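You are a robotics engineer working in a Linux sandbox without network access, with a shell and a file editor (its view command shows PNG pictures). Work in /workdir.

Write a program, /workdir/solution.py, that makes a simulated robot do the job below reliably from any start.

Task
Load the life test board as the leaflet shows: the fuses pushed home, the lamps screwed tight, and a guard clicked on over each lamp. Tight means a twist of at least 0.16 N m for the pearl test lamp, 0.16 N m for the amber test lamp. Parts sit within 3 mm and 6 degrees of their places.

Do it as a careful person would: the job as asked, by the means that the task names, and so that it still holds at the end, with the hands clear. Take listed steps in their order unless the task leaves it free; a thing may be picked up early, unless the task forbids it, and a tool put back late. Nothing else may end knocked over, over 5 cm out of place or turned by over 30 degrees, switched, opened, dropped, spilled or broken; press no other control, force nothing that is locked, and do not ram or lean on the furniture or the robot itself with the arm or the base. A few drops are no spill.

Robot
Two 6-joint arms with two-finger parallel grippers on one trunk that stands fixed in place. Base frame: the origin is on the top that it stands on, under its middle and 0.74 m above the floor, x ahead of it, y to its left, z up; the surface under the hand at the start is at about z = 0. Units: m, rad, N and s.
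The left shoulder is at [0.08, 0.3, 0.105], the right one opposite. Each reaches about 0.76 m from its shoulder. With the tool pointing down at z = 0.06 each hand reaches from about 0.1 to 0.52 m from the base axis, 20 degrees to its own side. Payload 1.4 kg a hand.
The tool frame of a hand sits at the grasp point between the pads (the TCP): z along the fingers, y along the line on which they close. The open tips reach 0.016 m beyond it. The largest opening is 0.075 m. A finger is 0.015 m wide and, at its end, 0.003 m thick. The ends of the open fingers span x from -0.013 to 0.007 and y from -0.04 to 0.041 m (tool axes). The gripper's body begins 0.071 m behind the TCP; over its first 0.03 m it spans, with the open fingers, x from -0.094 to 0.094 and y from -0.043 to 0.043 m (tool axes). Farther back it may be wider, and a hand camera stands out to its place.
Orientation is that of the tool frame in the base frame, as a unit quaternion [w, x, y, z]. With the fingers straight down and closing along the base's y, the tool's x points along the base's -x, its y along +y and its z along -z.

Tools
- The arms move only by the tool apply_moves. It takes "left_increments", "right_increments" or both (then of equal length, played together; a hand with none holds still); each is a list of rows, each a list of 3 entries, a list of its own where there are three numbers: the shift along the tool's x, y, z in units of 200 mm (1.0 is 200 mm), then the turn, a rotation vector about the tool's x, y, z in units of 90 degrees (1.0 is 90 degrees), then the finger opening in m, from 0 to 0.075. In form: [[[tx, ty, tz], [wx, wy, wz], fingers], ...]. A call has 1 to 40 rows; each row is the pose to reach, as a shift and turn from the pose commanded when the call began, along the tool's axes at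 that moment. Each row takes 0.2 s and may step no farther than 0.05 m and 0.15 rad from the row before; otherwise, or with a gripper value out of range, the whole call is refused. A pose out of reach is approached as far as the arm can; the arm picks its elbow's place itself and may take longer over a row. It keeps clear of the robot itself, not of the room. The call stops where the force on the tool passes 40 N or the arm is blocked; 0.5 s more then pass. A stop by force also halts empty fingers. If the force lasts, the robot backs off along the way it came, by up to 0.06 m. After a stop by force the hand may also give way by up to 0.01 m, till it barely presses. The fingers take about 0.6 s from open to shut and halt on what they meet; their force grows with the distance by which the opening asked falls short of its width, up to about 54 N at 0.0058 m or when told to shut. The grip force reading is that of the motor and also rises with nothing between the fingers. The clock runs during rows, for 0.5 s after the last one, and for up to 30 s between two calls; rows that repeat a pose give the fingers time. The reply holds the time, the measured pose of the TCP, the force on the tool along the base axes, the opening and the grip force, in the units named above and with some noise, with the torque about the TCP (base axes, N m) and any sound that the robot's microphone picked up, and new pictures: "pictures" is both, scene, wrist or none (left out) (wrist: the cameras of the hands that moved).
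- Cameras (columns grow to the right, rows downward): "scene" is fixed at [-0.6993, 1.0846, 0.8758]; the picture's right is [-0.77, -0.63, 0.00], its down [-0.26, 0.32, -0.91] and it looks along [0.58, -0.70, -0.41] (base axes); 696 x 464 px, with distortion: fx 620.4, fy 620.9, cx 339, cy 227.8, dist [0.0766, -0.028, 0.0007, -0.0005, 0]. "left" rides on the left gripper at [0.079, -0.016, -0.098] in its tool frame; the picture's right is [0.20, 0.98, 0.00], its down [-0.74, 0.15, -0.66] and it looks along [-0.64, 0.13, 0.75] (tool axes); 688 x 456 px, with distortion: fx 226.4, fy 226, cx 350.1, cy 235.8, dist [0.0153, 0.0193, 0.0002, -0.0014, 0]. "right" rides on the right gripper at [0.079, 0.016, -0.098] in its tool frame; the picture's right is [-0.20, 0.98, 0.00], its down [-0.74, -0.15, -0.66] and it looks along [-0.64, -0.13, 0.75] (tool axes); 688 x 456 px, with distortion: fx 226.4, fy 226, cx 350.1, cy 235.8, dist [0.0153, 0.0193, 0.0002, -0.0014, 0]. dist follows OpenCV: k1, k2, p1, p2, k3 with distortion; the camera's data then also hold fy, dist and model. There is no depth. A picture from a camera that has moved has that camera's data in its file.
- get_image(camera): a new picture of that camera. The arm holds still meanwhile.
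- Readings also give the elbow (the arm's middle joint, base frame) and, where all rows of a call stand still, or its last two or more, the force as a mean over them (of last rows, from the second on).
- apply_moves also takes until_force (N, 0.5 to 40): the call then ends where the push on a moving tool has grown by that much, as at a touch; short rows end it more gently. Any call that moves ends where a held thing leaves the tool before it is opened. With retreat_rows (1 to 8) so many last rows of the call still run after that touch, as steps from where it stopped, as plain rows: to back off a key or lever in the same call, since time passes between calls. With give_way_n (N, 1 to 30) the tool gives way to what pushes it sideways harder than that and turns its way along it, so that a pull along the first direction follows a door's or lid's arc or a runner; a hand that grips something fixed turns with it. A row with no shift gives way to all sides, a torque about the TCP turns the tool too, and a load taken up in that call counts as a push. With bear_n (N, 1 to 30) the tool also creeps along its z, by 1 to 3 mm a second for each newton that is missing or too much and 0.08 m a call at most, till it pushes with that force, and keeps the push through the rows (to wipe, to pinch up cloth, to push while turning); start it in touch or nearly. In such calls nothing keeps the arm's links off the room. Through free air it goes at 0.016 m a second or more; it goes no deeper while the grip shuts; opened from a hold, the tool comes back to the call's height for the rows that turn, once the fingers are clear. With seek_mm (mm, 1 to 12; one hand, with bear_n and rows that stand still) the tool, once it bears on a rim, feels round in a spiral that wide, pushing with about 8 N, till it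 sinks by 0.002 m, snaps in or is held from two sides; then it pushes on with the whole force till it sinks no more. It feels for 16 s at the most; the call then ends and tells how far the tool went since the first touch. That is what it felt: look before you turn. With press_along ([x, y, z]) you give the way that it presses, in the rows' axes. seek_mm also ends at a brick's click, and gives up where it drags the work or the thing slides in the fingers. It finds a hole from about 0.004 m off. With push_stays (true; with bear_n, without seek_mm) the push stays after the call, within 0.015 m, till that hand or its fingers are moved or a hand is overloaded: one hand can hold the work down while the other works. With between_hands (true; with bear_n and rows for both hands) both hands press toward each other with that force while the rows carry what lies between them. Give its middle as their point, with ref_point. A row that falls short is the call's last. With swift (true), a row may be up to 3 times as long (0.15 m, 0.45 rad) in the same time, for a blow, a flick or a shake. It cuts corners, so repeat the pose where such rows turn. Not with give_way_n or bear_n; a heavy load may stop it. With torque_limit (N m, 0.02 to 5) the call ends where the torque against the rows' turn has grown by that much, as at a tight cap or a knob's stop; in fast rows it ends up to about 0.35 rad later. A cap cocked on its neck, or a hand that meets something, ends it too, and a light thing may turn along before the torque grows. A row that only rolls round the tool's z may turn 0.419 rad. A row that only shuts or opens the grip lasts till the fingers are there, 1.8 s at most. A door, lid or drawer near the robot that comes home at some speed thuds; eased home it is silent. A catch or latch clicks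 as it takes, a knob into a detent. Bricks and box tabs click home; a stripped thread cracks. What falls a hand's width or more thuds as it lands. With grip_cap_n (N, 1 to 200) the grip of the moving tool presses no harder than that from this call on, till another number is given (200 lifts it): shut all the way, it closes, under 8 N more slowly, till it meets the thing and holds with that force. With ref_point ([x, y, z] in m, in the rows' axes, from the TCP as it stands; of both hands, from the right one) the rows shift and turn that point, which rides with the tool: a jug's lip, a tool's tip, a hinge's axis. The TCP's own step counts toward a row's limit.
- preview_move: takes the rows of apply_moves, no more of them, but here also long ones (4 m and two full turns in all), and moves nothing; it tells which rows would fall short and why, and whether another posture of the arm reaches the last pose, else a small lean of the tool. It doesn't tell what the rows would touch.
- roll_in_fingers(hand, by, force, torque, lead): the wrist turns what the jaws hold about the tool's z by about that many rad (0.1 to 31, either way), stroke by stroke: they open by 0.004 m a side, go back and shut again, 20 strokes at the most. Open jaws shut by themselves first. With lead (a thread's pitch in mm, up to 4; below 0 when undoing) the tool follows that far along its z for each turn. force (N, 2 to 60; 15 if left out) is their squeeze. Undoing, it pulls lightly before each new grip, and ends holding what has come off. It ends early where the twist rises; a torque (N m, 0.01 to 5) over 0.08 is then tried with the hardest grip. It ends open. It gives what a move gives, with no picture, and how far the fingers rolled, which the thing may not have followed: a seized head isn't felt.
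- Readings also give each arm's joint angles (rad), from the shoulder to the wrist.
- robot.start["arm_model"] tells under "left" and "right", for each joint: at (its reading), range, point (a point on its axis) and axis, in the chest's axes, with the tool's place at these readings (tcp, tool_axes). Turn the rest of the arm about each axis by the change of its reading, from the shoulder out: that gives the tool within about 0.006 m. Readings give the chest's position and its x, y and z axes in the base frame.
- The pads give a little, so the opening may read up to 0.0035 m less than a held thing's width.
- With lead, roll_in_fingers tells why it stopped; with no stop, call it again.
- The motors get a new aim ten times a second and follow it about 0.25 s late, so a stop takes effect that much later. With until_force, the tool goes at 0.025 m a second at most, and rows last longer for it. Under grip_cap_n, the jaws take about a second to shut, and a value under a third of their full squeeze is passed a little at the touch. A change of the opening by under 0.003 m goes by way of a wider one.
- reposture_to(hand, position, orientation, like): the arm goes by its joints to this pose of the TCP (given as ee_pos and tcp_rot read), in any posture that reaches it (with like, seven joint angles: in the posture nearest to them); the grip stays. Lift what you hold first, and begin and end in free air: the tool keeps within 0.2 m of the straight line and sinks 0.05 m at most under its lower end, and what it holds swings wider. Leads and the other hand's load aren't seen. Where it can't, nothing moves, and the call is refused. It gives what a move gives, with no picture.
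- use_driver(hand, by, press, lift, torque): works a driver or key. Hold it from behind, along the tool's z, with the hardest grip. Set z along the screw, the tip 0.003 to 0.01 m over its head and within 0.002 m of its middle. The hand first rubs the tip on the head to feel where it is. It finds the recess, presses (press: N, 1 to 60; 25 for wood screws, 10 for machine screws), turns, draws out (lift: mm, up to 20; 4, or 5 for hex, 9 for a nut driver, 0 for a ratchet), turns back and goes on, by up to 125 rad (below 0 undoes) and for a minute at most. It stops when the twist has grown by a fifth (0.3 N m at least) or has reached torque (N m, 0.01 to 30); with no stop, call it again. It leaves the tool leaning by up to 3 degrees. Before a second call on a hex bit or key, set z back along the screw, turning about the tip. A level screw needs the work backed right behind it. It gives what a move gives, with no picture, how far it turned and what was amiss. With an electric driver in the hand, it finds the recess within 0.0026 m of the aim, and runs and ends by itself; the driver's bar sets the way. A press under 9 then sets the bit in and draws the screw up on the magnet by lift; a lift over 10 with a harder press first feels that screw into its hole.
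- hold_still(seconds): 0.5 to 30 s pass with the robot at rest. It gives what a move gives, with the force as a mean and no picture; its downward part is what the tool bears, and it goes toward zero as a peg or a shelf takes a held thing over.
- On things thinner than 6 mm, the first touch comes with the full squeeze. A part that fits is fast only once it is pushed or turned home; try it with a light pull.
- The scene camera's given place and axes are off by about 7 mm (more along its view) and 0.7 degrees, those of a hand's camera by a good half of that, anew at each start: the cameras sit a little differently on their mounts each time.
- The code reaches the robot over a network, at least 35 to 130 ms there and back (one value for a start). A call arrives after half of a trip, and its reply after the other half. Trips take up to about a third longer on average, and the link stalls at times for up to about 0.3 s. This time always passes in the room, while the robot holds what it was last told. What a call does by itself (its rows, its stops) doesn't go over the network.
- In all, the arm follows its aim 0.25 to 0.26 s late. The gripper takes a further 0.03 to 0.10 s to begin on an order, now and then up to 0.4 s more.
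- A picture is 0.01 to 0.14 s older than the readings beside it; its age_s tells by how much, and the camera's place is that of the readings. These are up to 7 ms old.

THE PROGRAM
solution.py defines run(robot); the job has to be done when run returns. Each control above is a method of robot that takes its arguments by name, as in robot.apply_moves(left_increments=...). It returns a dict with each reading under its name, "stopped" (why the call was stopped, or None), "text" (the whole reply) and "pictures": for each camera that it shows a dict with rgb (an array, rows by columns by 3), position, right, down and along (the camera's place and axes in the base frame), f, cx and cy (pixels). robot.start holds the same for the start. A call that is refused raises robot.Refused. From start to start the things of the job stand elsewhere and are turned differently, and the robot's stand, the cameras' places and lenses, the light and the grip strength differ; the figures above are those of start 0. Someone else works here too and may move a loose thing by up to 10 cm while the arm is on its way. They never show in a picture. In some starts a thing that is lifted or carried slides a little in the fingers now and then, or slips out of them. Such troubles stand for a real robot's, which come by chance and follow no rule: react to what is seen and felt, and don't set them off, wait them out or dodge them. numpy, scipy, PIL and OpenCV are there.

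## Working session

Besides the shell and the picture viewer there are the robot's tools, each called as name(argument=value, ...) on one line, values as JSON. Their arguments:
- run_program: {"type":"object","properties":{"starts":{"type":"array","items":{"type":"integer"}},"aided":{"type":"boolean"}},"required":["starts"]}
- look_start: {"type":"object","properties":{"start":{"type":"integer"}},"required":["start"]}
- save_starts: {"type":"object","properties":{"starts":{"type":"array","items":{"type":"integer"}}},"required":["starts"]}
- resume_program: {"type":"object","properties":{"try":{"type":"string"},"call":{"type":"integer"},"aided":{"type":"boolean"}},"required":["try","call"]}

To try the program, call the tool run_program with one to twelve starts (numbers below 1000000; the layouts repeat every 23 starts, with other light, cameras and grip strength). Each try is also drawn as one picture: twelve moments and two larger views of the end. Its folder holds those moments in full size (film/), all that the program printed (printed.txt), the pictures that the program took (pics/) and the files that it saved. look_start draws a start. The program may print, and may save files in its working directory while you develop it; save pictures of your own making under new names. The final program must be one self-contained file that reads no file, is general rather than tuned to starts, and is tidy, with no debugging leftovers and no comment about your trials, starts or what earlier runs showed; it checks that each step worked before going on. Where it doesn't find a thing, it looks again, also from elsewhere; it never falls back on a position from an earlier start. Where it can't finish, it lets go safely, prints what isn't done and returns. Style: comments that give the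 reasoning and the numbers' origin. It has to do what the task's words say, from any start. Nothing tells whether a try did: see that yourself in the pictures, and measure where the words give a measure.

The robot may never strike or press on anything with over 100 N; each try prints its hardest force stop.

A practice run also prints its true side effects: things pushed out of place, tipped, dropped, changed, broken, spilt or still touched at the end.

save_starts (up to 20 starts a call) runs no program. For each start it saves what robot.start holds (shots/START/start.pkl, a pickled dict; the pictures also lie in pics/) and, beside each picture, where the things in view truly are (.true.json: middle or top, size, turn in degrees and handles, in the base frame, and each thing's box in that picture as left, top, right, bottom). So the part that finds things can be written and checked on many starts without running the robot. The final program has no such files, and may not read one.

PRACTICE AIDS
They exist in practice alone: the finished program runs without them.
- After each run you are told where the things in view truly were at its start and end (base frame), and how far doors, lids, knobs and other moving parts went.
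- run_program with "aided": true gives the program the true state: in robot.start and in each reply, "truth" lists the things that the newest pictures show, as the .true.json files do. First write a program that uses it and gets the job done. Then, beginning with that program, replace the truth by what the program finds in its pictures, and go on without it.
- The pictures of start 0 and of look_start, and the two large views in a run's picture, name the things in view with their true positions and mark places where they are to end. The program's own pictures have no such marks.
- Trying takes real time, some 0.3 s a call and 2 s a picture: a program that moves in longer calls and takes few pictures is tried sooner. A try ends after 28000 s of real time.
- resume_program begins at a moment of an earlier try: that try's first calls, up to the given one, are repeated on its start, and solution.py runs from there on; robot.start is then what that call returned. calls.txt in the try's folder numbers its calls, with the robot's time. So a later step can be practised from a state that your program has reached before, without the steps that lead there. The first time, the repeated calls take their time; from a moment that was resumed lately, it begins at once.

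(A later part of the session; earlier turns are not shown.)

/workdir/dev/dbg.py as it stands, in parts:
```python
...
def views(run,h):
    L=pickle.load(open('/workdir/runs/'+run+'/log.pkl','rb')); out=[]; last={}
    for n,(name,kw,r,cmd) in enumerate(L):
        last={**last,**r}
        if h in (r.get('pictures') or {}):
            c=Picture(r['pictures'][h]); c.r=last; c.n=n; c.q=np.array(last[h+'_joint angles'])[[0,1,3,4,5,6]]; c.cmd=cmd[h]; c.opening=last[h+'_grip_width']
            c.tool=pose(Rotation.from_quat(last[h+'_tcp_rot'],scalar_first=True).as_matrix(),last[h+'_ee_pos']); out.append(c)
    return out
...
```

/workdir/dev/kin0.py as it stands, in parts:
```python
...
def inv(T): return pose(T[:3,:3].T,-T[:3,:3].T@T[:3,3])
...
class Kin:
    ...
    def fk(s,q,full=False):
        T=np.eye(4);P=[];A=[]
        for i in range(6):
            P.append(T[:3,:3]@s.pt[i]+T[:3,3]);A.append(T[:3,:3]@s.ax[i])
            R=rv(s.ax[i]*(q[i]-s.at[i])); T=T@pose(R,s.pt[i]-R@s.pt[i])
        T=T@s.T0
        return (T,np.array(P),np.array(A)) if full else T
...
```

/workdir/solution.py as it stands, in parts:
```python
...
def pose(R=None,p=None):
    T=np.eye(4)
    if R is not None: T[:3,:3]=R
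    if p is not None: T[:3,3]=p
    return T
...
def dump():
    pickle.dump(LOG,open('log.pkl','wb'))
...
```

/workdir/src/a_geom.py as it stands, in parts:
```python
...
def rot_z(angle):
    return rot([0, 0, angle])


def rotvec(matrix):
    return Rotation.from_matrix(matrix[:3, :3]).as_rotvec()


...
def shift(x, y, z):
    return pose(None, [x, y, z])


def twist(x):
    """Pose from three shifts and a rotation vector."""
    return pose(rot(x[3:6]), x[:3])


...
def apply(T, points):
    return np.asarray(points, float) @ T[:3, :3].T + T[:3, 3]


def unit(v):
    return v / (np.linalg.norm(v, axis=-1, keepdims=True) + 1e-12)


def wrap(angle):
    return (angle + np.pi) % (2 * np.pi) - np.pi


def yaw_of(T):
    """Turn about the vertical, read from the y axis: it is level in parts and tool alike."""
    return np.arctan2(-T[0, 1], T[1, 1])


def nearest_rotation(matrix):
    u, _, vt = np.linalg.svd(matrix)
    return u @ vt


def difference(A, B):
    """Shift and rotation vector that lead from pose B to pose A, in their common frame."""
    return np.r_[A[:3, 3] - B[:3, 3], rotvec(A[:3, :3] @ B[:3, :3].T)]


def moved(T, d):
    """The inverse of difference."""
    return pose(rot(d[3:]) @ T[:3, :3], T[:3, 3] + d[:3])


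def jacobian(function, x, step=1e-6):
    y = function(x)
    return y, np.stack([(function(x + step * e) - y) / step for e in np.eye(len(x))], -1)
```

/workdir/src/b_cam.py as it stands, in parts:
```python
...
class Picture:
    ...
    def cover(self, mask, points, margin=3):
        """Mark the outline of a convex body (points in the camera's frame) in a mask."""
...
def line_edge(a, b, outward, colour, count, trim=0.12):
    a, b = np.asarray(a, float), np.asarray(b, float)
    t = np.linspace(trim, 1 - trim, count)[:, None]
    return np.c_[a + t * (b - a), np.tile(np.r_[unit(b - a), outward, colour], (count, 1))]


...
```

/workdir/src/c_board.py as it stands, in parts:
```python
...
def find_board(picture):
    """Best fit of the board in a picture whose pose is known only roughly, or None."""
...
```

```bash
cd /workdir/dev; python3 - <<'E'
from dbg import *
from kin0 import Kin
np.set_printoptions(formatter={'float':lambda v:'%6.2f'%v})
for s,h in [(11,'right'),(4,'left')]:
    st=pickle.load(open(f'../shots/{s}/start.pkl','rb')); k=Kin(st,h)
    V=views(f'005_start{s}',h); M0=inv(k.fk(V[0].q))@V[0].read
    for v in V:
        F=k.fk(v.q); a=inv(F)@v.tool; b=inv(F)@v.read@inv(M0)
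        print(v.q,'%.3f'%v.opening,'tool',a[:3,3]*1e3,rotvec(a)*1e3,'cam',(inv(F)@v.read)[:3,3]*1e3,rotvec(b)*1e3)
E
```

```text
[  0.01   0.44   1.29   1.42   1.56   0.01] 0.075 tool [  0.23  -0.15  -0.10] [  0.62  -0.60   1.06] cam [ 79.83  17.48 -99.04] [  0.00   0.00   0.00]
[ -0.95  -0.19   1.74   1.46   1.59  -0.93] 0.075 tool [  0.16  -0.11  -0.08] [  1.37  -0.74  -0.19] cam [ 79.76  17.20 -98.96] [  0.31  -0.09  -1.23]
[ -0.46  -0.13   1.68   1.47   1.58  -0.30] 0.050 tool [ -0.08   0.18   0.21] [  0.06   0.78   0.78] cam [ 79.36  17.42 -98.63] [ -0.80  -0.47  -0.56]
[  0.01  -0.22   1.74   1.46   1.58  -0.01] 0.030 tool [ -0.05   0.08  -0.40] [  0.53   0.38  -0.41] cam [ 79.43  17.44 -99.19] [ -0.23  -1.10  -0.49]
[  0.45  -0.14   1.69   1.46   1.57   0.27] 0.014 tool [  0.29  -0.01   0.06] [  0.81   0.05   0.71] cam [ 79.29  17.47 -98.99] [  0.05   0.19   0.22]
[  0.89  -0.19   1.74   1.46   1.55   0.87] 0.000 tool [ -0.21  -0.01  -0.03] [  0.91  -0.43  -0.59] cam [ 79.38  17.63 -98.60] [ -0.65  -0.95  -0.23]
[  0.89   0.13   1.45   1.42   1.56  -0.14] 0.075 tool [  0.06  -0.18  -0.20] [ -1.11   0.19   2.35] cam [ 78.19  17.67 -98.89] [ -0.63  -1.78   1.07]
[  0.66   0.09   1.51   1.40   1.58  -0.90] 0.075 tool [  0.09  -0.24   0.00] [  0.24  -1.19  -0.06] cam [ 77.69  16.99 -98.78] [ -0.25  -0.87  -1.07]
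[  0.33  -0.18   1.70   1.43   1.54   1.35] 0.075 tool [ -0.14   0.06  -0.12] [ -0.15   0.40   0.09] cam [ 79.80  16.53 -99.06] [ -0.46  -0.41   0.28]
[  0.62  -0.18   1.51   1.43   1.54   0.30] 0.075 tool [ -0.02   0.37   0.06] [ -1.10  -2.12  -1.44] cam [ 78.85  17.95 -98.64] [ -0.88  -1.77  -1.30]
[  0.35  -0.21   1.76   1.46   1.19   0.08] 0.075 tool [  0.21  -0.35  -0.04] [  0.05  -0.06  -0.84] cam [ 79.15  17.70 -98.28] [  0.16  -1.35  -0.59]
[  0.66  -0.22   1.74   1.48   1.95   0.07] 0.075 tool [ -0.11  -0.14  -0.17] [  0.91   0.04   0.70] cam [ 78.45  17.53 -99.43] [  0.31  -1.56  -0.15]
[  0.86   0.35   1.23   1.38   1.57   0.85] 0.075 tool [  0.05  -0.09  -0.00] [  0.85  -0.24   1.40] cam [ 79.66  17.78 -98.60] [ -0.34  -0.48   0.57]
[  0.01   0.43   1.30   1.41   1.56   0.01] 0.075 tool [  0.08   0.09  -0.05] [ -0.66   2.45  -1.84] cam [ 78.76 -15.89 -97.90] [  0.00   0.00   0.00]
[ -0.95  -0.19   1.74   1.46   1.59  -0.94] 0.075 tool [ -0.08   0.19   0.15] [  0.12  -0.32  -0.76] cam [ 78.57 -15.44 -97.72] [  0.64  -2.06   1.39]
[ -0.47  -0.15   1.70   1.46   1.58  -0.31] 0.050 tool [ -0.16  -0.09   0.03] [ -0.34   1.29  -1.46] cam [ 78.52 -15.88 -97.81] [  0.34  -2.08   0.48]
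[ -0.00  -0.22   1.74   1.45   1.58  -0.02] 0.030 tool [ -0.13  -0.11   0.11] [  0.98  -0.61   0.55] cam [ 78.55 -15.74 -98.22] [  1.17  -1.89   0.00]
[  0.46  -0.15   1.70   1.45   1.57   0.27] 0.014 tool [  0.40  -0.20   0.02] [  0.64  -0.39   1.76] cam [ 79.10 -15.56 -97.84] [  0.84  -1.87   0.89]
[  0.90  -0.19   1.73   1.46   1.56   0.89] 0.000 tool [ -0.08   0.05  -0.00] [ -0.61   0.21   1.24] cam [ 78.70 -15.64 -98.16] [  0.71  -1.95   1.24]
[  0.89   0.13   1.45   1.41   1.57  -0.13] 0.075 tool [ -0.09  -0.33  -0.01] [ -0.12  -1.39   1.51] cam [ 79.06 -16.29 -98.01] [  1.64  -0.64   1.92]
[  0.66   0.09   1.52   1.39   1.58  -0.90] 0.075 tool [  0.14  -0.18   0.16] [  1.54  -0.03  -0.82] cam [ 79.37 -16.28 -97.90] [  3.21  -0.42   0.24]
[  0.33  -0.19   1.71   1.42   1.54   1.35] 0.075 tool [  0.06  -0.11  -0.51] [  3.72  -0.41  -2.40] cam [ 78.00 -15.84 -98.66] [  3.17  -2.35  -0.14]
[  0.62  -0.18   1.51   1.42   1.55   0.30] 0.075 tool [  0.32   0.18   0.09] [  0.15   0.95  -1.45] cam [ 79.15 -15.86 -98.01] [  0.71  -0.54   1.14]
[  0.91  -0.25   1.74   1.46   1.93   0.48] 0.075 tool [ -0.06   0.24  -0.23] [ -1.06  -1.04   0.79] cam [ 78.95 -15.55 -98.14] [  0.22  -2.52   0.68]
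[  0.11  -0.26   1.77   1.46   1.21  -0.33] 0.075 tool [  0.10  -0.15   0.34] [  1.89   0.21   1.77] cam [ 78.89 -16.27 -97.91] [  2.22  -0.92   1.26]
[  0.86   0.35   1.24   1.35   1.54   0.84] 0.075 tool [  0.18  -0.04  -0.25] [ -1.27   0.20  -1.75] cam [ 78.64 -15.76 -98.35] [  0.78  -1.71   0.21]
```

```bash
cd /workdir/src; cat > e_arm.py <<'E'
# ---------------------------------------------------------------- the arms

JOINTS = [0, 1, 3, 4, 5, 6]          # the third of the seven readings is no joint
DOWN = np.diag([-1.0, 1.0, -1.0])    # fingers straight down, closing along y
WIDE_OPEN = 0.075

# The hand cameras as built, in the tool frame, and how far (in their own axes) they may sit off.
MOUNT = {"left": pose(rot([-0.6006, -0.4866, 1.3032]), [0.0785, -0.0162, -0.0983]),
         "right": pose(rot([-0.5158, -0.6308, 1.6894]), [0.0785, 0.0162, -0.0983])}
MOUNT_SPREAD = np.array([0.0025, 0.0025, 0.0045, 0.0045, 0.0045, 0.0045])

# Outlines of the right hand's fingers as its camera sees them, measured in pictures at several
# openings; the left hand is its mirror image. Each is: the finger's side, the way out along y,
# and corners in mm in the tool frame, y counted from the pad.
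FINGER_OUTLINES = (
    (-1, -1, [[6.4, -2.8, 12.3], [6.5, -7.0, -12.1], [6.6, -15.3, -32.1], [6.4, -22.5, -49.0],
              [1.8, -27.5, -65.0]]),
    (1, 1, [[6.1, 3.5, 13.6], [6.4, 7.9, -12.2], [6.5, 19.4, -39.8], [6.3, 25.6, -54.3],
            [6.2, 25.6, -60.2]]),
    (-1, 1, [[5.0, 0.0, 15.4], [-4.4, 0.3, 15.2], [-17.8, 0.2, 0.9], [-47.7, -1.7, -32.9]]),
    (1, -1, [[5.0, 0.7, 16.0], [-4.6, 0.5, 15.6], [-17.3, 0.5, 1.1], [-58.8, 3.3, -44.8]]))
FINGER_TIPS = {-1: [6.0, -1.0, 15.3], 1: [6.4, 1.3, 14.5]}
# A finger as a convex body (mm, y outward from the pad): a wedge that flares away from the camera.
FINGER_BODY = np.array([[6.5, 0, 16], [6.5, 3, 16], [-5, 0, 16], [-5, 3, 16], [-18, 0, 1], [6.5, 26, -54],
                        [6.5, 26, -71], [6.5, 0, -71], [-82, 0, -71], [-82, 15, -71]]) / 1000

# Friction lets each joint come to rest about this far behind its aim (rad, from small test steps).
SLACK = np.array([0.009, 0.014, 0.014, 0.010, 0.012, 0.015])


def finger_edges(hand, opening):
    edges = []
    for side, out, corners in FINGER_OUTLINES:
        # A pad's far edge shows only while the camera looks onto that pad.
        if out != side and (opening < 0.01 or opening / 2 - side * MOUNT["right"][1, 3] < 0.008):
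            continue
        corners = np.array(corners) / 1000 + [0, side * opening / 2, 0]
        edges += [line_edge(a, b, [0, out, 0], DARK, 5, 0.15) for a, b in zip(corners, corners[1:])]
    for side, tip in FINGER_TIPS.items():
        place = np.array(tip) / 1000 + [0, side * opening / 2, 0]
        edges.append(np.tile(np.r_[place, 0, 1, 0, 0.7, 0, 0.7, DARK], (3, 1)))
    edges = np.vstack(edges)
    if hand == "left":
        edges[:, [1, 4, 7]] *= -1
    return edges


def lean(azimuth, angle):
    """The turn that swings hanging fingers out towards an azimuth."""
    return rot(angle * np.array([np.sin(azimuth), -np.cos(azimuth), 0]))


class Chain:
    """Kinematics of one arm, from the robot's own model of it."""

    def __init__(self, start, hand):
        model = start["arm_model"][hand]
        chest = pose(nearest_rotation(np.array(start["chest axes"]).T), start["chest position"])
        self.at = np.array(model["at"])[JOINTS]
        self.low, self.high = np.array(model["range"])[JOINTS].T
        self.points = apply(chest, np.array(model["point"])[JOINTS])
        self.axes = unit(np.array(model["axis"])[JOINTS]) @ chest[:3, :3].T
        self.tool = chest @ pose(nearest_rotation(np.array(model["tool_axes"]).T), model["tcp"])

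    def frames(self, q):
        """The tool's pose, and a point on each joint's axis and that axis."""
        R, p = np.eye(3), np.zeros(3)
        points, axes = np.empty((6, 3)), np.empty((6, 3))
        for i in range(6):
            points[i], axes[i] = R @ self.points[i] + p, R @ self.axes[i]
            R = R @ rot(self.axes[i] * (q[i] - self.at[i]))
            p = points[i] - R @ self.points[i]
        return pose(R, p) @ self.tool, points, axes

    def forward(self, q):
        return self.frames(q)[0]

    def rates(self, q, point=None):
        """How a point of the tool (the TCP unless given) shifts, and the tool turns, with each joint."""
        T, points, axes = self.frames(q)
        return np.vstack([np.cross(axes, (T[:3, 3] if point is None else apply(T, point)) - points).T, axes.T])

    def solve(self, goal, q, forward=None):
        """Joint angles near q that give a pose, whatever the joints' ranges; None if out of reach."""
        forward = forward or self.forward
        weight = np.array([1, 1, 1, 0.2, 0.2, 0.2])
        for _ in range(25):
            error = weight * difference(goal, forward(q))
            if np.abs(error).max() < 2e-5:
                return q
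            J = weight[:, None] * self.rates(q)
            step = np.linalg.solve(J.T @ J + 1e-5 * np.eye(6), J.T @ error)
            q = q + step * min(1, 0.5 / np.abs(step).max())
        return None

    def margin(self, q):
        """How far the joints are from the ends of their ranges."""
        return -1.0 if q is None else min((q - self.low).min(), (self.high - q).min())


class Calibration:
    """Kalman filter for where tool and camera truly are, given the motors' readings.

    The state holds, six numbers each: the joints' zero errors, their play, the error of the arm's
    base, that of the camera's mount, and a rest that holds only nearby (flex and load).
    Poses count in the frame in which the board was first seen, hence the wide spread of the base.
    """

    ZERO, PLAY, BASE, CAMERA, LOCAL = (slice(6 * i, 6 * i + 6) for i in range(5))
    LOCAL_SPREAD = np.array([0.0008] * 3 + [0.003] * 3)

    def __init__(self, chain, hand):
        self.chain, self.hand = chain, hand
        self.x = np.zeros(30)
        self.covariance = np.diag(np.r_[0.02, 0.02, 0.03, 0.04, 0.04, 0.05, [0.004] * 6,
                                        0.012, 0.012, 0.005, 0.012, 0.012, 0.03,
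                                        MOUNT_SPREAD, self.LOCAL_SPREAD] ** 2)

    def tool(self, q, heading=0.0, x=None):
        """heading: the way in which each joint turned last, from -1 to 1."""
        x = self.x if x is None else x
        foot = self.chain.points[0]
        T = self.chain.forward(q + x[self.ZERO] + x[self.PLAY] * heading)
        R = rot(x[self.BASE][3:])
        return moved(pose(R, foot - R @ foot + x[self.BASE][:3]) @ T, x[self.LOCAL])

    def mount(self, x=None):
        return MOUNT[self.hand] @ twist((self.x if x is None else x)[self.CAMERA])

    def forget_local(self, turned):
        """The local rest fades as the joints turn on (rad)."""
        keep = np.ones(30)
        keep[self.LOCAL] = fade = np.exp(-0.05 - turned / 0.5)
        self.x = self.x * keep
        self.covariance = self.covariance * np.outer(keep, keep)
        self.covariance[self.LOCAL, self.LOCAL] += np.diag((1 - fade ** 2) * self.LOCAL_SPREAD ** 2)

    def learn(self, place, fit_with):
        """Update from a model whose pose in the camera's frame is place(state).

        fit_with(place, spread) fits that model and gives the fit, or None if it is no good.
        """
        expected = place(self.x)
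        _, H = jacobian(lambda x: difference(place(x), expected), self.x)
        fit = fit_with(lambda d: moved(expected, d), 4 * H @ self.covariance @ H.T)
        if fit is None:
            return None
        # The errors of neighbouring edge points go together, so a fit counts as 40 points at most.
        information = fit.information * min(1, 40 / fit.count)
        prior, x = np.linalg.inv(self.covariance), self.x
        for _ in range(2):
            d, H = jacobian(lambda v: difference(place(v), expected), x)
            covariance = np.linalg.inv(prior + H.T @ information @ H)
            x = x + covariance @ (H.T @ information @ (fit.x - d) - prior @ (x - self.x))
        self.x, self.covariance = x, (covariance + covariance.T) / 2
        return fit


class OutOfReach(Exception):
    pass


class Arm:
    """Moves one hand to true poses and takes its pictures."""

    def __init__(self, robot, hand, readings):
        self.robot, self.hand, self.readings = robot, hand, readings
        self.side = 1 if hand == "left" else -1
        self.chain = Chain(readings, hand)
        self.foot = self.chain.points[0]
        self.calibration = Calibration(self.chain, hand)
        self.q = self.read_joints()
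        self.aim = self.q.copy()         # what the motors are told, as far as it is known
        self.heading = np.zeros(6)
        self.fingers = self.opening      # the opening asked for

    # -- readings

    def read_joints(self):
        """Joint angles that give the tool's reading, which is finer than their own."""
        w, x, y, z = self.readings[self.hand + "_tcp_rot"]
        read = pose(Rotation.from_quat([x, y, z, w]).as_matrix(), self.readings[self.hand + "_ee_pos"])
        coarse = np.array(self.readings[self.hand + "_joint angles"], float)[JOINTS]
        fine = self.chain.solve(read, coarse)
        return coarse if fine is None else fine

    @property
    def opening(self):
        return self.readings[self.hand + "_grip_width"]

    @property
    def force(self):
        return np.array(self.readings[self.hand + "_ft_force"], float)

    @property
    def tool(self):
        return self.calibration.tool(self.q, self.heading)

    def azimuth(self, point):
        return np.arctan2(point[1] - self.foot[1], point[0] - self.foot[0])

    def call(self, control, **arguments):
        reply = getattr(self.robot, control)(**arguments)
        self.readings.update(reply)
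        q = self.read_joints()
        self.heading = np.clip(self.heading + (q - self.q) / 0.006, -1, 1)
        self.calibration.forget_local(np.abs(q - self.q).max())
        self.q = q
        return reply

    def picture(self):
        picture = Picture(self.robot.get_image(camera=self.hand)["pictures"][self.hand])
        picture.pose = self.tool @ self.calibration.mount()
        self.mask_gripper(picture)
        return picture

    def mask_gripper(self, picture):
        view = inv(self.calibration.mount())
        picture.hidden[:] = 0
        for side in (1, -1):
            finger = (FINGER_BODY + [0, self.opening / 2, 0]) * [1, side, 1]
            picture.cover(picture.hidden, apply(view, finger))
        body = [[x, y, z] for x in (-0.09, 0.008) for y in (-0.07, 0.07) for z in (-0.062, -0.11)]
        picture.cover(picture.hidden, apply(view, body))

    # -- reach

    def joints_for(self, goal, near=None):
        """Joint angles that truly bring the tool to a pose, or None."""
        if near is None:
            # Start from the usual posture, turned to the goal and rolled as the goal is.
            azimuth = self.azimuth(goal[:3, 3])
            roll = wrap(yaw_of(goal) - azimuth) * np.sign(self.chain.axes[5, 2])
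            near = np.array([azimuth * self.chain.axes[0, 2], 0.2, 1.5, 1.3, np.pi / 2, roll])
        return self.chain.solve(goal, near, self.calibration.tool)

    # -- moves

    def send(self, aims, fingers=None, **options):
        """Play joint aims as rows; fingers is one opening or one for each row."""
        openings = np.broadcast_to(self.fingers if fingers is None else fingers, len(aims))
        for first in range(0, len(aims), 40):
            origin = inv(self.chain.forward(self.aim))
            rows = []
            for aim, opening in zip(aims[first:first + 40], openings[first:]):
                aim = np.clip(aim, self.chain.low + 0.002, self.chain.high - 0.002)
                step = origin @ self.chain.forward(aim)
                rows.append([(step[:3, 3] / 0.2).tolist(), (rotvec(step) / (np.pi / 2)).tolist(),
                             float(np.clip(opening, 0, WIDE_OPEN))])
            reply = self.call("apply_moves", **{self.hand + "_increments": rows}, **options)
            self.aim, self.fingers = aim, rows[-1][2]
            if reply["stopped"]:
                self.aim = self.q.copy()
                break
        return reply

    def follow(self, path, pace=0.04, rest=1, fingers=None):
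        """Run through joint angles in free air, at most pace (m) a row, leading each joint by its slack."""
        aims, q, lead, start = [], self.q, np.clip(self.aim - self.q, -SLACK, SLACK), self.q
        run = np.zeros(6)      # how far each joint has turned since it last reversed
        for goal in path:
            run = np.where((goal - q) * run < 0, 0, run) + goal - q
            lead = np.clip(lead + 8 * (goal - q), -SLACK, SLACK)
            aims += self.divide(aims[-1] if aims else self.aim, goal + lead, pace)
            q = goal
        reply = self.send(aims + aims[-1:] * rest, fingers)
        # A joint that has run on for a while lags by its slack: that keeps the aim known.
        known = (np.abs(run) > 0.04) & (np.abs(self.q - start) > 0.03)
        if not reply["stopped"]:
            self.aim = np.where(known, self.aim + 0.6 * (self.q + lead - self.aim), self.aim)
        return reply

    def divide(self, a, b, pace):
        """Steps from joint angles a to b that keep within a row's limits (0.05 m, 0.15 rad)."""
        speed = np.array([self.chain.rates(q) @ (b - a) for q in (a, (a + b) / 2, b)])
        count = max(np.linalg.norm(speed[:, :3], axis=1).max() / pace,
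                    np.linalg.norm(speed[:, 3:], axis=1).max() / 0.135)
        count = max(1, int(np.ceil(count)))
        return [a + (b - a) * (i + 1) / count for i in range(count)]

    def line_to(self, goal, start=None, q=None):
        """Joint angles along a straight line of the tool."""
        start, q = (self.tool, self.q) if start is None else (start, q)
        d = difference(goal, start)
        count = max(1, int(np.ceil(max(np.linalg.norm(d[:3]) / 0.02, np.linalg.norm(d[3:]) / 0.12))))
        path = []
        for i in range(count):
            q = self.joints_for(moved(start, d * (i + 1) / count), q)
            if q is None:
                raise OutOfReach
            path.append(q)
        return path

    def move(self, goal, **options):
        return self.follow(self.line_to(goal), **options)

    def settle(self, goal, tolerance=0.0007, point=(0, 0, 0), tries=6):
        """Nudge the joints till a point of the tool is where it would be at the goal.

        A joint that has to reverse ends less surely than one that goes on, and one that stays
        put adds no error at all. So the set of joints with the least expected error is moved.
        """
        weight = np.array([1, 1, 0.5, 0.03, 0.03, 0.03])    # a degree counts as half a millimetre
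        sets = [np.array([i >> j & 1 for j in range(6)], bool) for i in range(1, 64)]
        for attempt in range(tries + 1):
            error = weight * difference(goal @ shift(*point), self.tool @ shift(*point))
            if np.linalg.norm(error) < tolerance or attempt == tries:
                return np.linalg.norm(error)
            J = weight[:, None] * self.chain.rates(self.q, point)
            lead, best = self.aim - self.q, None
            for used in sets:
                step = np.zeros(6)
                step[used] = np.linalg.lstsq(J[:, used], error, rcond=None)[0]
                step = np.clip(self.q + step, self.chain.low + SLACK, self.chain.high - SLACK) - self.q
                doubt = used * (np.where(step * self.heading > 0, 0.0015, 0.003) + 0.15 * np.abs(step))
                cost = ((error - J @ step) ** 2).sum() + ((J * doubt) ** 2).sum()
                if best is None or cost < best[0]:
                    best = cost, used, step
            _, used, step = best
            ahead = np.sign(step) * np.clip(np.sign(step) * lead, 0.85 * SLACK, 2.5 * SLACK)
            aims = self.divide(self.aim, self.q + np.where(used, step + ahead, 0.8 * lead), 0.02)
            self.send(aims + aims[-1:] * 3)

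    def grip(self, opening, **options):
        return self.send([self.aim] * 2, opening, **options)


E
cd ../dev; cat > rec.py <<'E'

import pickle as _pk, time as _tm, traceback as _tb
_LOG=[]; _TXT=open('trace.txt','w'); _NOTES=[]
np.set_printoptions(precision=2,suppress=True,linewidth=220)
def note(*a):
    print('[%d %.0fs]'%(len(_LOG)-1,_T[0]),*a,file=_TXT,flush=True)
def keep(name,obj): _NOTES.append((len(_LOG)-1,name,obj))
_T=[0]
class _Rec:
    def __init__(s,r): s._r=r; s.start=r.start; s.Refused=r.Refused; _LOG.append(('start',{},_small(r.start)))
    def __getattr__(s,n):
        def f(**kw):
            r=getattr(s._r,n)(**kw); _LOG.append((n,kw,_small(r))); _T[0]=r.get('time_s',_T[0])
            ex={k:v for k,v in r.items() if not k.startswith(('left_','right_','chest','left joints allow','right joints allow')) and k not in('text','time_s','pictures','truth','taken') and v is not None}
            if ex: note('   <%s>'%n,ex)
            return r
        return f
def _small(r):
    r=dict(r)
    if r.get('pictures'): r['pictures']={c:{**p,'rgb':cv2.imencode('.png',np.asarray(p['rgb'],np.uint8))[1]} for c,p in r['pictures'].items()}
    return r
_run=run
def run(robot):
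    try: _run(_Rec(robot))
    except Exception: note(_tb.format_exc()); print(_tb.format_exc()[-600:])
    finally: _pk.dump((_LOG,_NOTES),open('log2.pkl','wb'))
E
cat >> dbg.py <<'E'
def load(run):
    run=sorted(glob.glob('/workdir/runs/'+run))[-1]
    return pickle.load(open(run+'/log2.pkl','rb'))
def pic(L,n,cam=None):
    ps=L[n][2]['pictures']; p=ps[cam] if cam else list(ps.values())[0]
    return Picture({**p,'rgb':cv2.imdecode(p['rgb'],1)})
def note(*a): print(*a)
def keep(*a): pass
E
cat > x_common.py <<'E'
def fmt(T): return '%s %s'%((T[:3,3]*1e3).round(1),(rotvec(T)/DEG).round(1))
def toolpose(p,yaw=0,tilt=0,az=None): return pose(lean((yaw if az is None else az)*DEG,tilt*DEG)@rot_z(yaw*DEG)@DOWN,p)
class X:
    def __init__(s,robot,Y):
        s.robot=robot; s.readings=dict(robot.start); s.arms={h:Arm(robot,h,s.readings) for h in HANDS}; s.B=shift(.3,Y,0); s.first={h:True for h in HANDS}
        s.truth=robot.start.get('truth')
    def look(s,arm,tag=''):
        p=arm.picture(); c=arm.calibration
        if arm.opening>0.07 :
            def ff(place,spread):
                fs=[Fit(p,lambda e:finger_edges(arm.hand,arm.opening),place,spread,(12,8,5,3,2) if s.first[arm.hand] else (3,2),hidden=p.hidden*0,start=np.r_[d,0,0,0]) for d in (np.vstack([np.zeros(3),np.eye(3)*.004,-np.eye(3)*.004]) if s.first[arm.hand] else [np.zeros(3)])]
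                f=max(fs,key=lambda f:f.score); return f if f.share>.6 else None
            c.learn(lambda x:inv(c.mount(x)),ff); arm.mask_gripper(p); p.pose=arm.tool@c.mount()
        def fb(place,spread):
            st=None
            if s.first[arm.hand]:
                f=find_board(p)
                if f is None: return None
                st=difference(f.pose,place(np.zeros(6)))
            f=Fit(p,board_edges,place,spread,(8,5,3,2),start=st); return f if f.share>.6 and f.count>30 else None
        T0=arm.tool
        f=c.learn(lambda x:inv(c.tool(arm.q,arm.heading,x)@c.mount(x))@s.B,fb)
        if f: s.first[arm.hand]=False
        p.pose=arm.tool@c.mount(); d=difference(arm.tool,T0)
        note('look',tag,f and (f.count,round(f.share,2)),d[:3]*1e3,d[3:]/DEG)
        keep('look',dict(tag=tag,hand=arm.hand,pose=p.pose,tool=arm.tool,opening=arm.opening,truth=_LOG[-1][2].get('truth')))
        return p
    def go(s,arm,T,settle=False,**kw):
        arm.move(T,**kw); d=difference(arm.tool,T); note('go',T[:3,3]*1e3,'err',d[:3]*1e3,d[3:]/DEG,'F',arm.force)
        if settle:
            for i in range(7):
                e=arm.settle(T,tries=1); d=difference(arm.tool,T); note('   settle',d[:3]*1e3,d[3:]/DEG,(arm.aim-arm.q)*1e3)
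                if e<0.0007: break
    def state(s,arm,tag,name=None):
        T=arm.tool; t=''
        if name:
            tr=[t for t in (_LOG[-1][2].get('truth') or []) if name in t['name'] and 'hold' not in t['name']]
            if tr: t=min(tr,key=lambda t:np.linalg.norm(np.array(t['centre'])[:2]-T[:2,3])); t=(t['centre'],t['yaw'],t['tilt'])
        note(tag,fmt(T@pose(DOWN)),'F',arm.force,s.readings[arm.hand+'_torque'],'grip',arm.opening,s.readings[arm.hand+'_gripper_force'],t)
E
cat > x1.py <<'E'
def run(robot):
    x=X(robot,-0.1); a=x.arms['right']
    x.go(a,toolpose([.36,-.28,.18],0,12))
    x.go(a,toolpose([.25,-.12,.18],0,10,45)); x.look(a)
    x.go(a,toolpose([.24,-.14,.12],60)); x.look(a)
    for f,yaw,st,op in (([0.146,-0.106],0,2,0.042),([0.159,-0.201],90,3,0.03)):
        x.go(a,toolpose(f+[.075],8+yaw),fingers=op); x.look(a,'fuse')
        x.go(a,toolpose(f+[.062],8+yaw),True); x.look(a,'fuse')
        x.go(a,toolpose(f+[.039],8+yaw),True,pace=0.01); x.look(a,'fuse')
        a.grip(0); x.state(a,'gripped','fuse'); x.look(a,'fuse')
        x.go(a,toolpose(f+[.085],8+yaw),pace=0.01); x.look(a,'held fuse'); x.state(a,'lifted','fuse')
        t=[.3+BASE_X,-.1+STATION_Y[st]]
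        x.go(a,toolpose(t+[.085],yaw)); x.look(a,'held fuse')
        x.go(a,toolpose(t+[.074],yaw),True); x.look(a,'held fuse'); x.state(a,'over','fuse')
        for z in (.070,.066,.062,.058,.054,.05,.045,.04,.035,.03):
            a.send(a.divide(a.aim,a.joints_for(toolpose(t+[z],yaw),a.q),0.02)); x.state(a,'push %.3f'%z,'fuse')
        x.look(a,'pushed')
        a.send(a.divide(a.aim,a.q,0.02)); x.state(a,'relaxed','fuse')
        a.send([a.aim]*15,bear_n=20); x.state(a,'bear','fuse'); a.aim=a.q.copy()
        a.grip(op); x.state(a,'open','fuse')
        x.go(a,toolpose(t+[.1],yaw),pace=0.01); x.look(a,'done'); x.state(a,'done','fuse')
    for l,st in (([.251,-.403],4),):
        x.go(a,toolpose([.25,-.25,.14],0),fingers=.075); 
        x.go(a,toolpose(l+[.14],0)); x.look(a,'lamp')
        x.go(a,toolpose(l+[.11],0),True); x.look(a,'lamp')
        x.go(a,toolpose(l+[.0685],0),True,pace=.015,fingers=.065); x.look(a,'lamp')
        a.grip(0,grip_cap_n=20); x.state(a,'gripped','lamp')
        x.go(a,toolpose(l+[.11],0),pace=0.01); x.look(a,'held lamp'); x.state(a,'lifted','lamp')
        x.go(a,toolpose([.24,-.3,.135],0)); x.look(a,'held lamp')
        t=[.3+HOLDER_X,-.1+STATION_Y[st]]
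        x.go(a,toolpose(t+[.13],0)); x.look(a,'held lamp')
        x.go(a,toolpose(t+[.118],0),True); x.look(a,'held lamp'); x.state(a,'over','lamp')
        for z in (.112,.106,.10,.095,.09,.085):
            a.send(a.divide(a.aim,a.joints_for(toolpose(t+[z],0),a.q),0.02)); x.state(a,'push %.3f'%z,'lamp')
        x.look(a,'pushed')
        for i in range(3):
            a.call('roll_in_fingers',hand=a.hand,by=8,force=20,torque=0.2,lead=3.6); x.look(a,'rolled'); x.state(a,'rolled','lamp')
E
cat > mk.sh <<'E'
#!/bin/bash
cd /workdir; cat src/[a-y]_*.py dev/x_common.py dev/$1 dev/rec.py > solution.py; python3 -m py_compile solution.py; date
E
chmod +x mk.sh; ./mk.sh x1.py
python3 - <<'E'
from dbg import *
for h,v in (('left',[-0.5995,-0.488,1.3038]),('right',[-0.5149,-0.6325,1.6899])): print(rotvec(rot([-0.0018,0,-0.0012])@rot(v)))
E
```

```text
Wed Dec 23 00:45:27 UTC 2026
[-0.6012 -0.4864  1.3032]
[-0.5165 -0.6306  1.6895]
```

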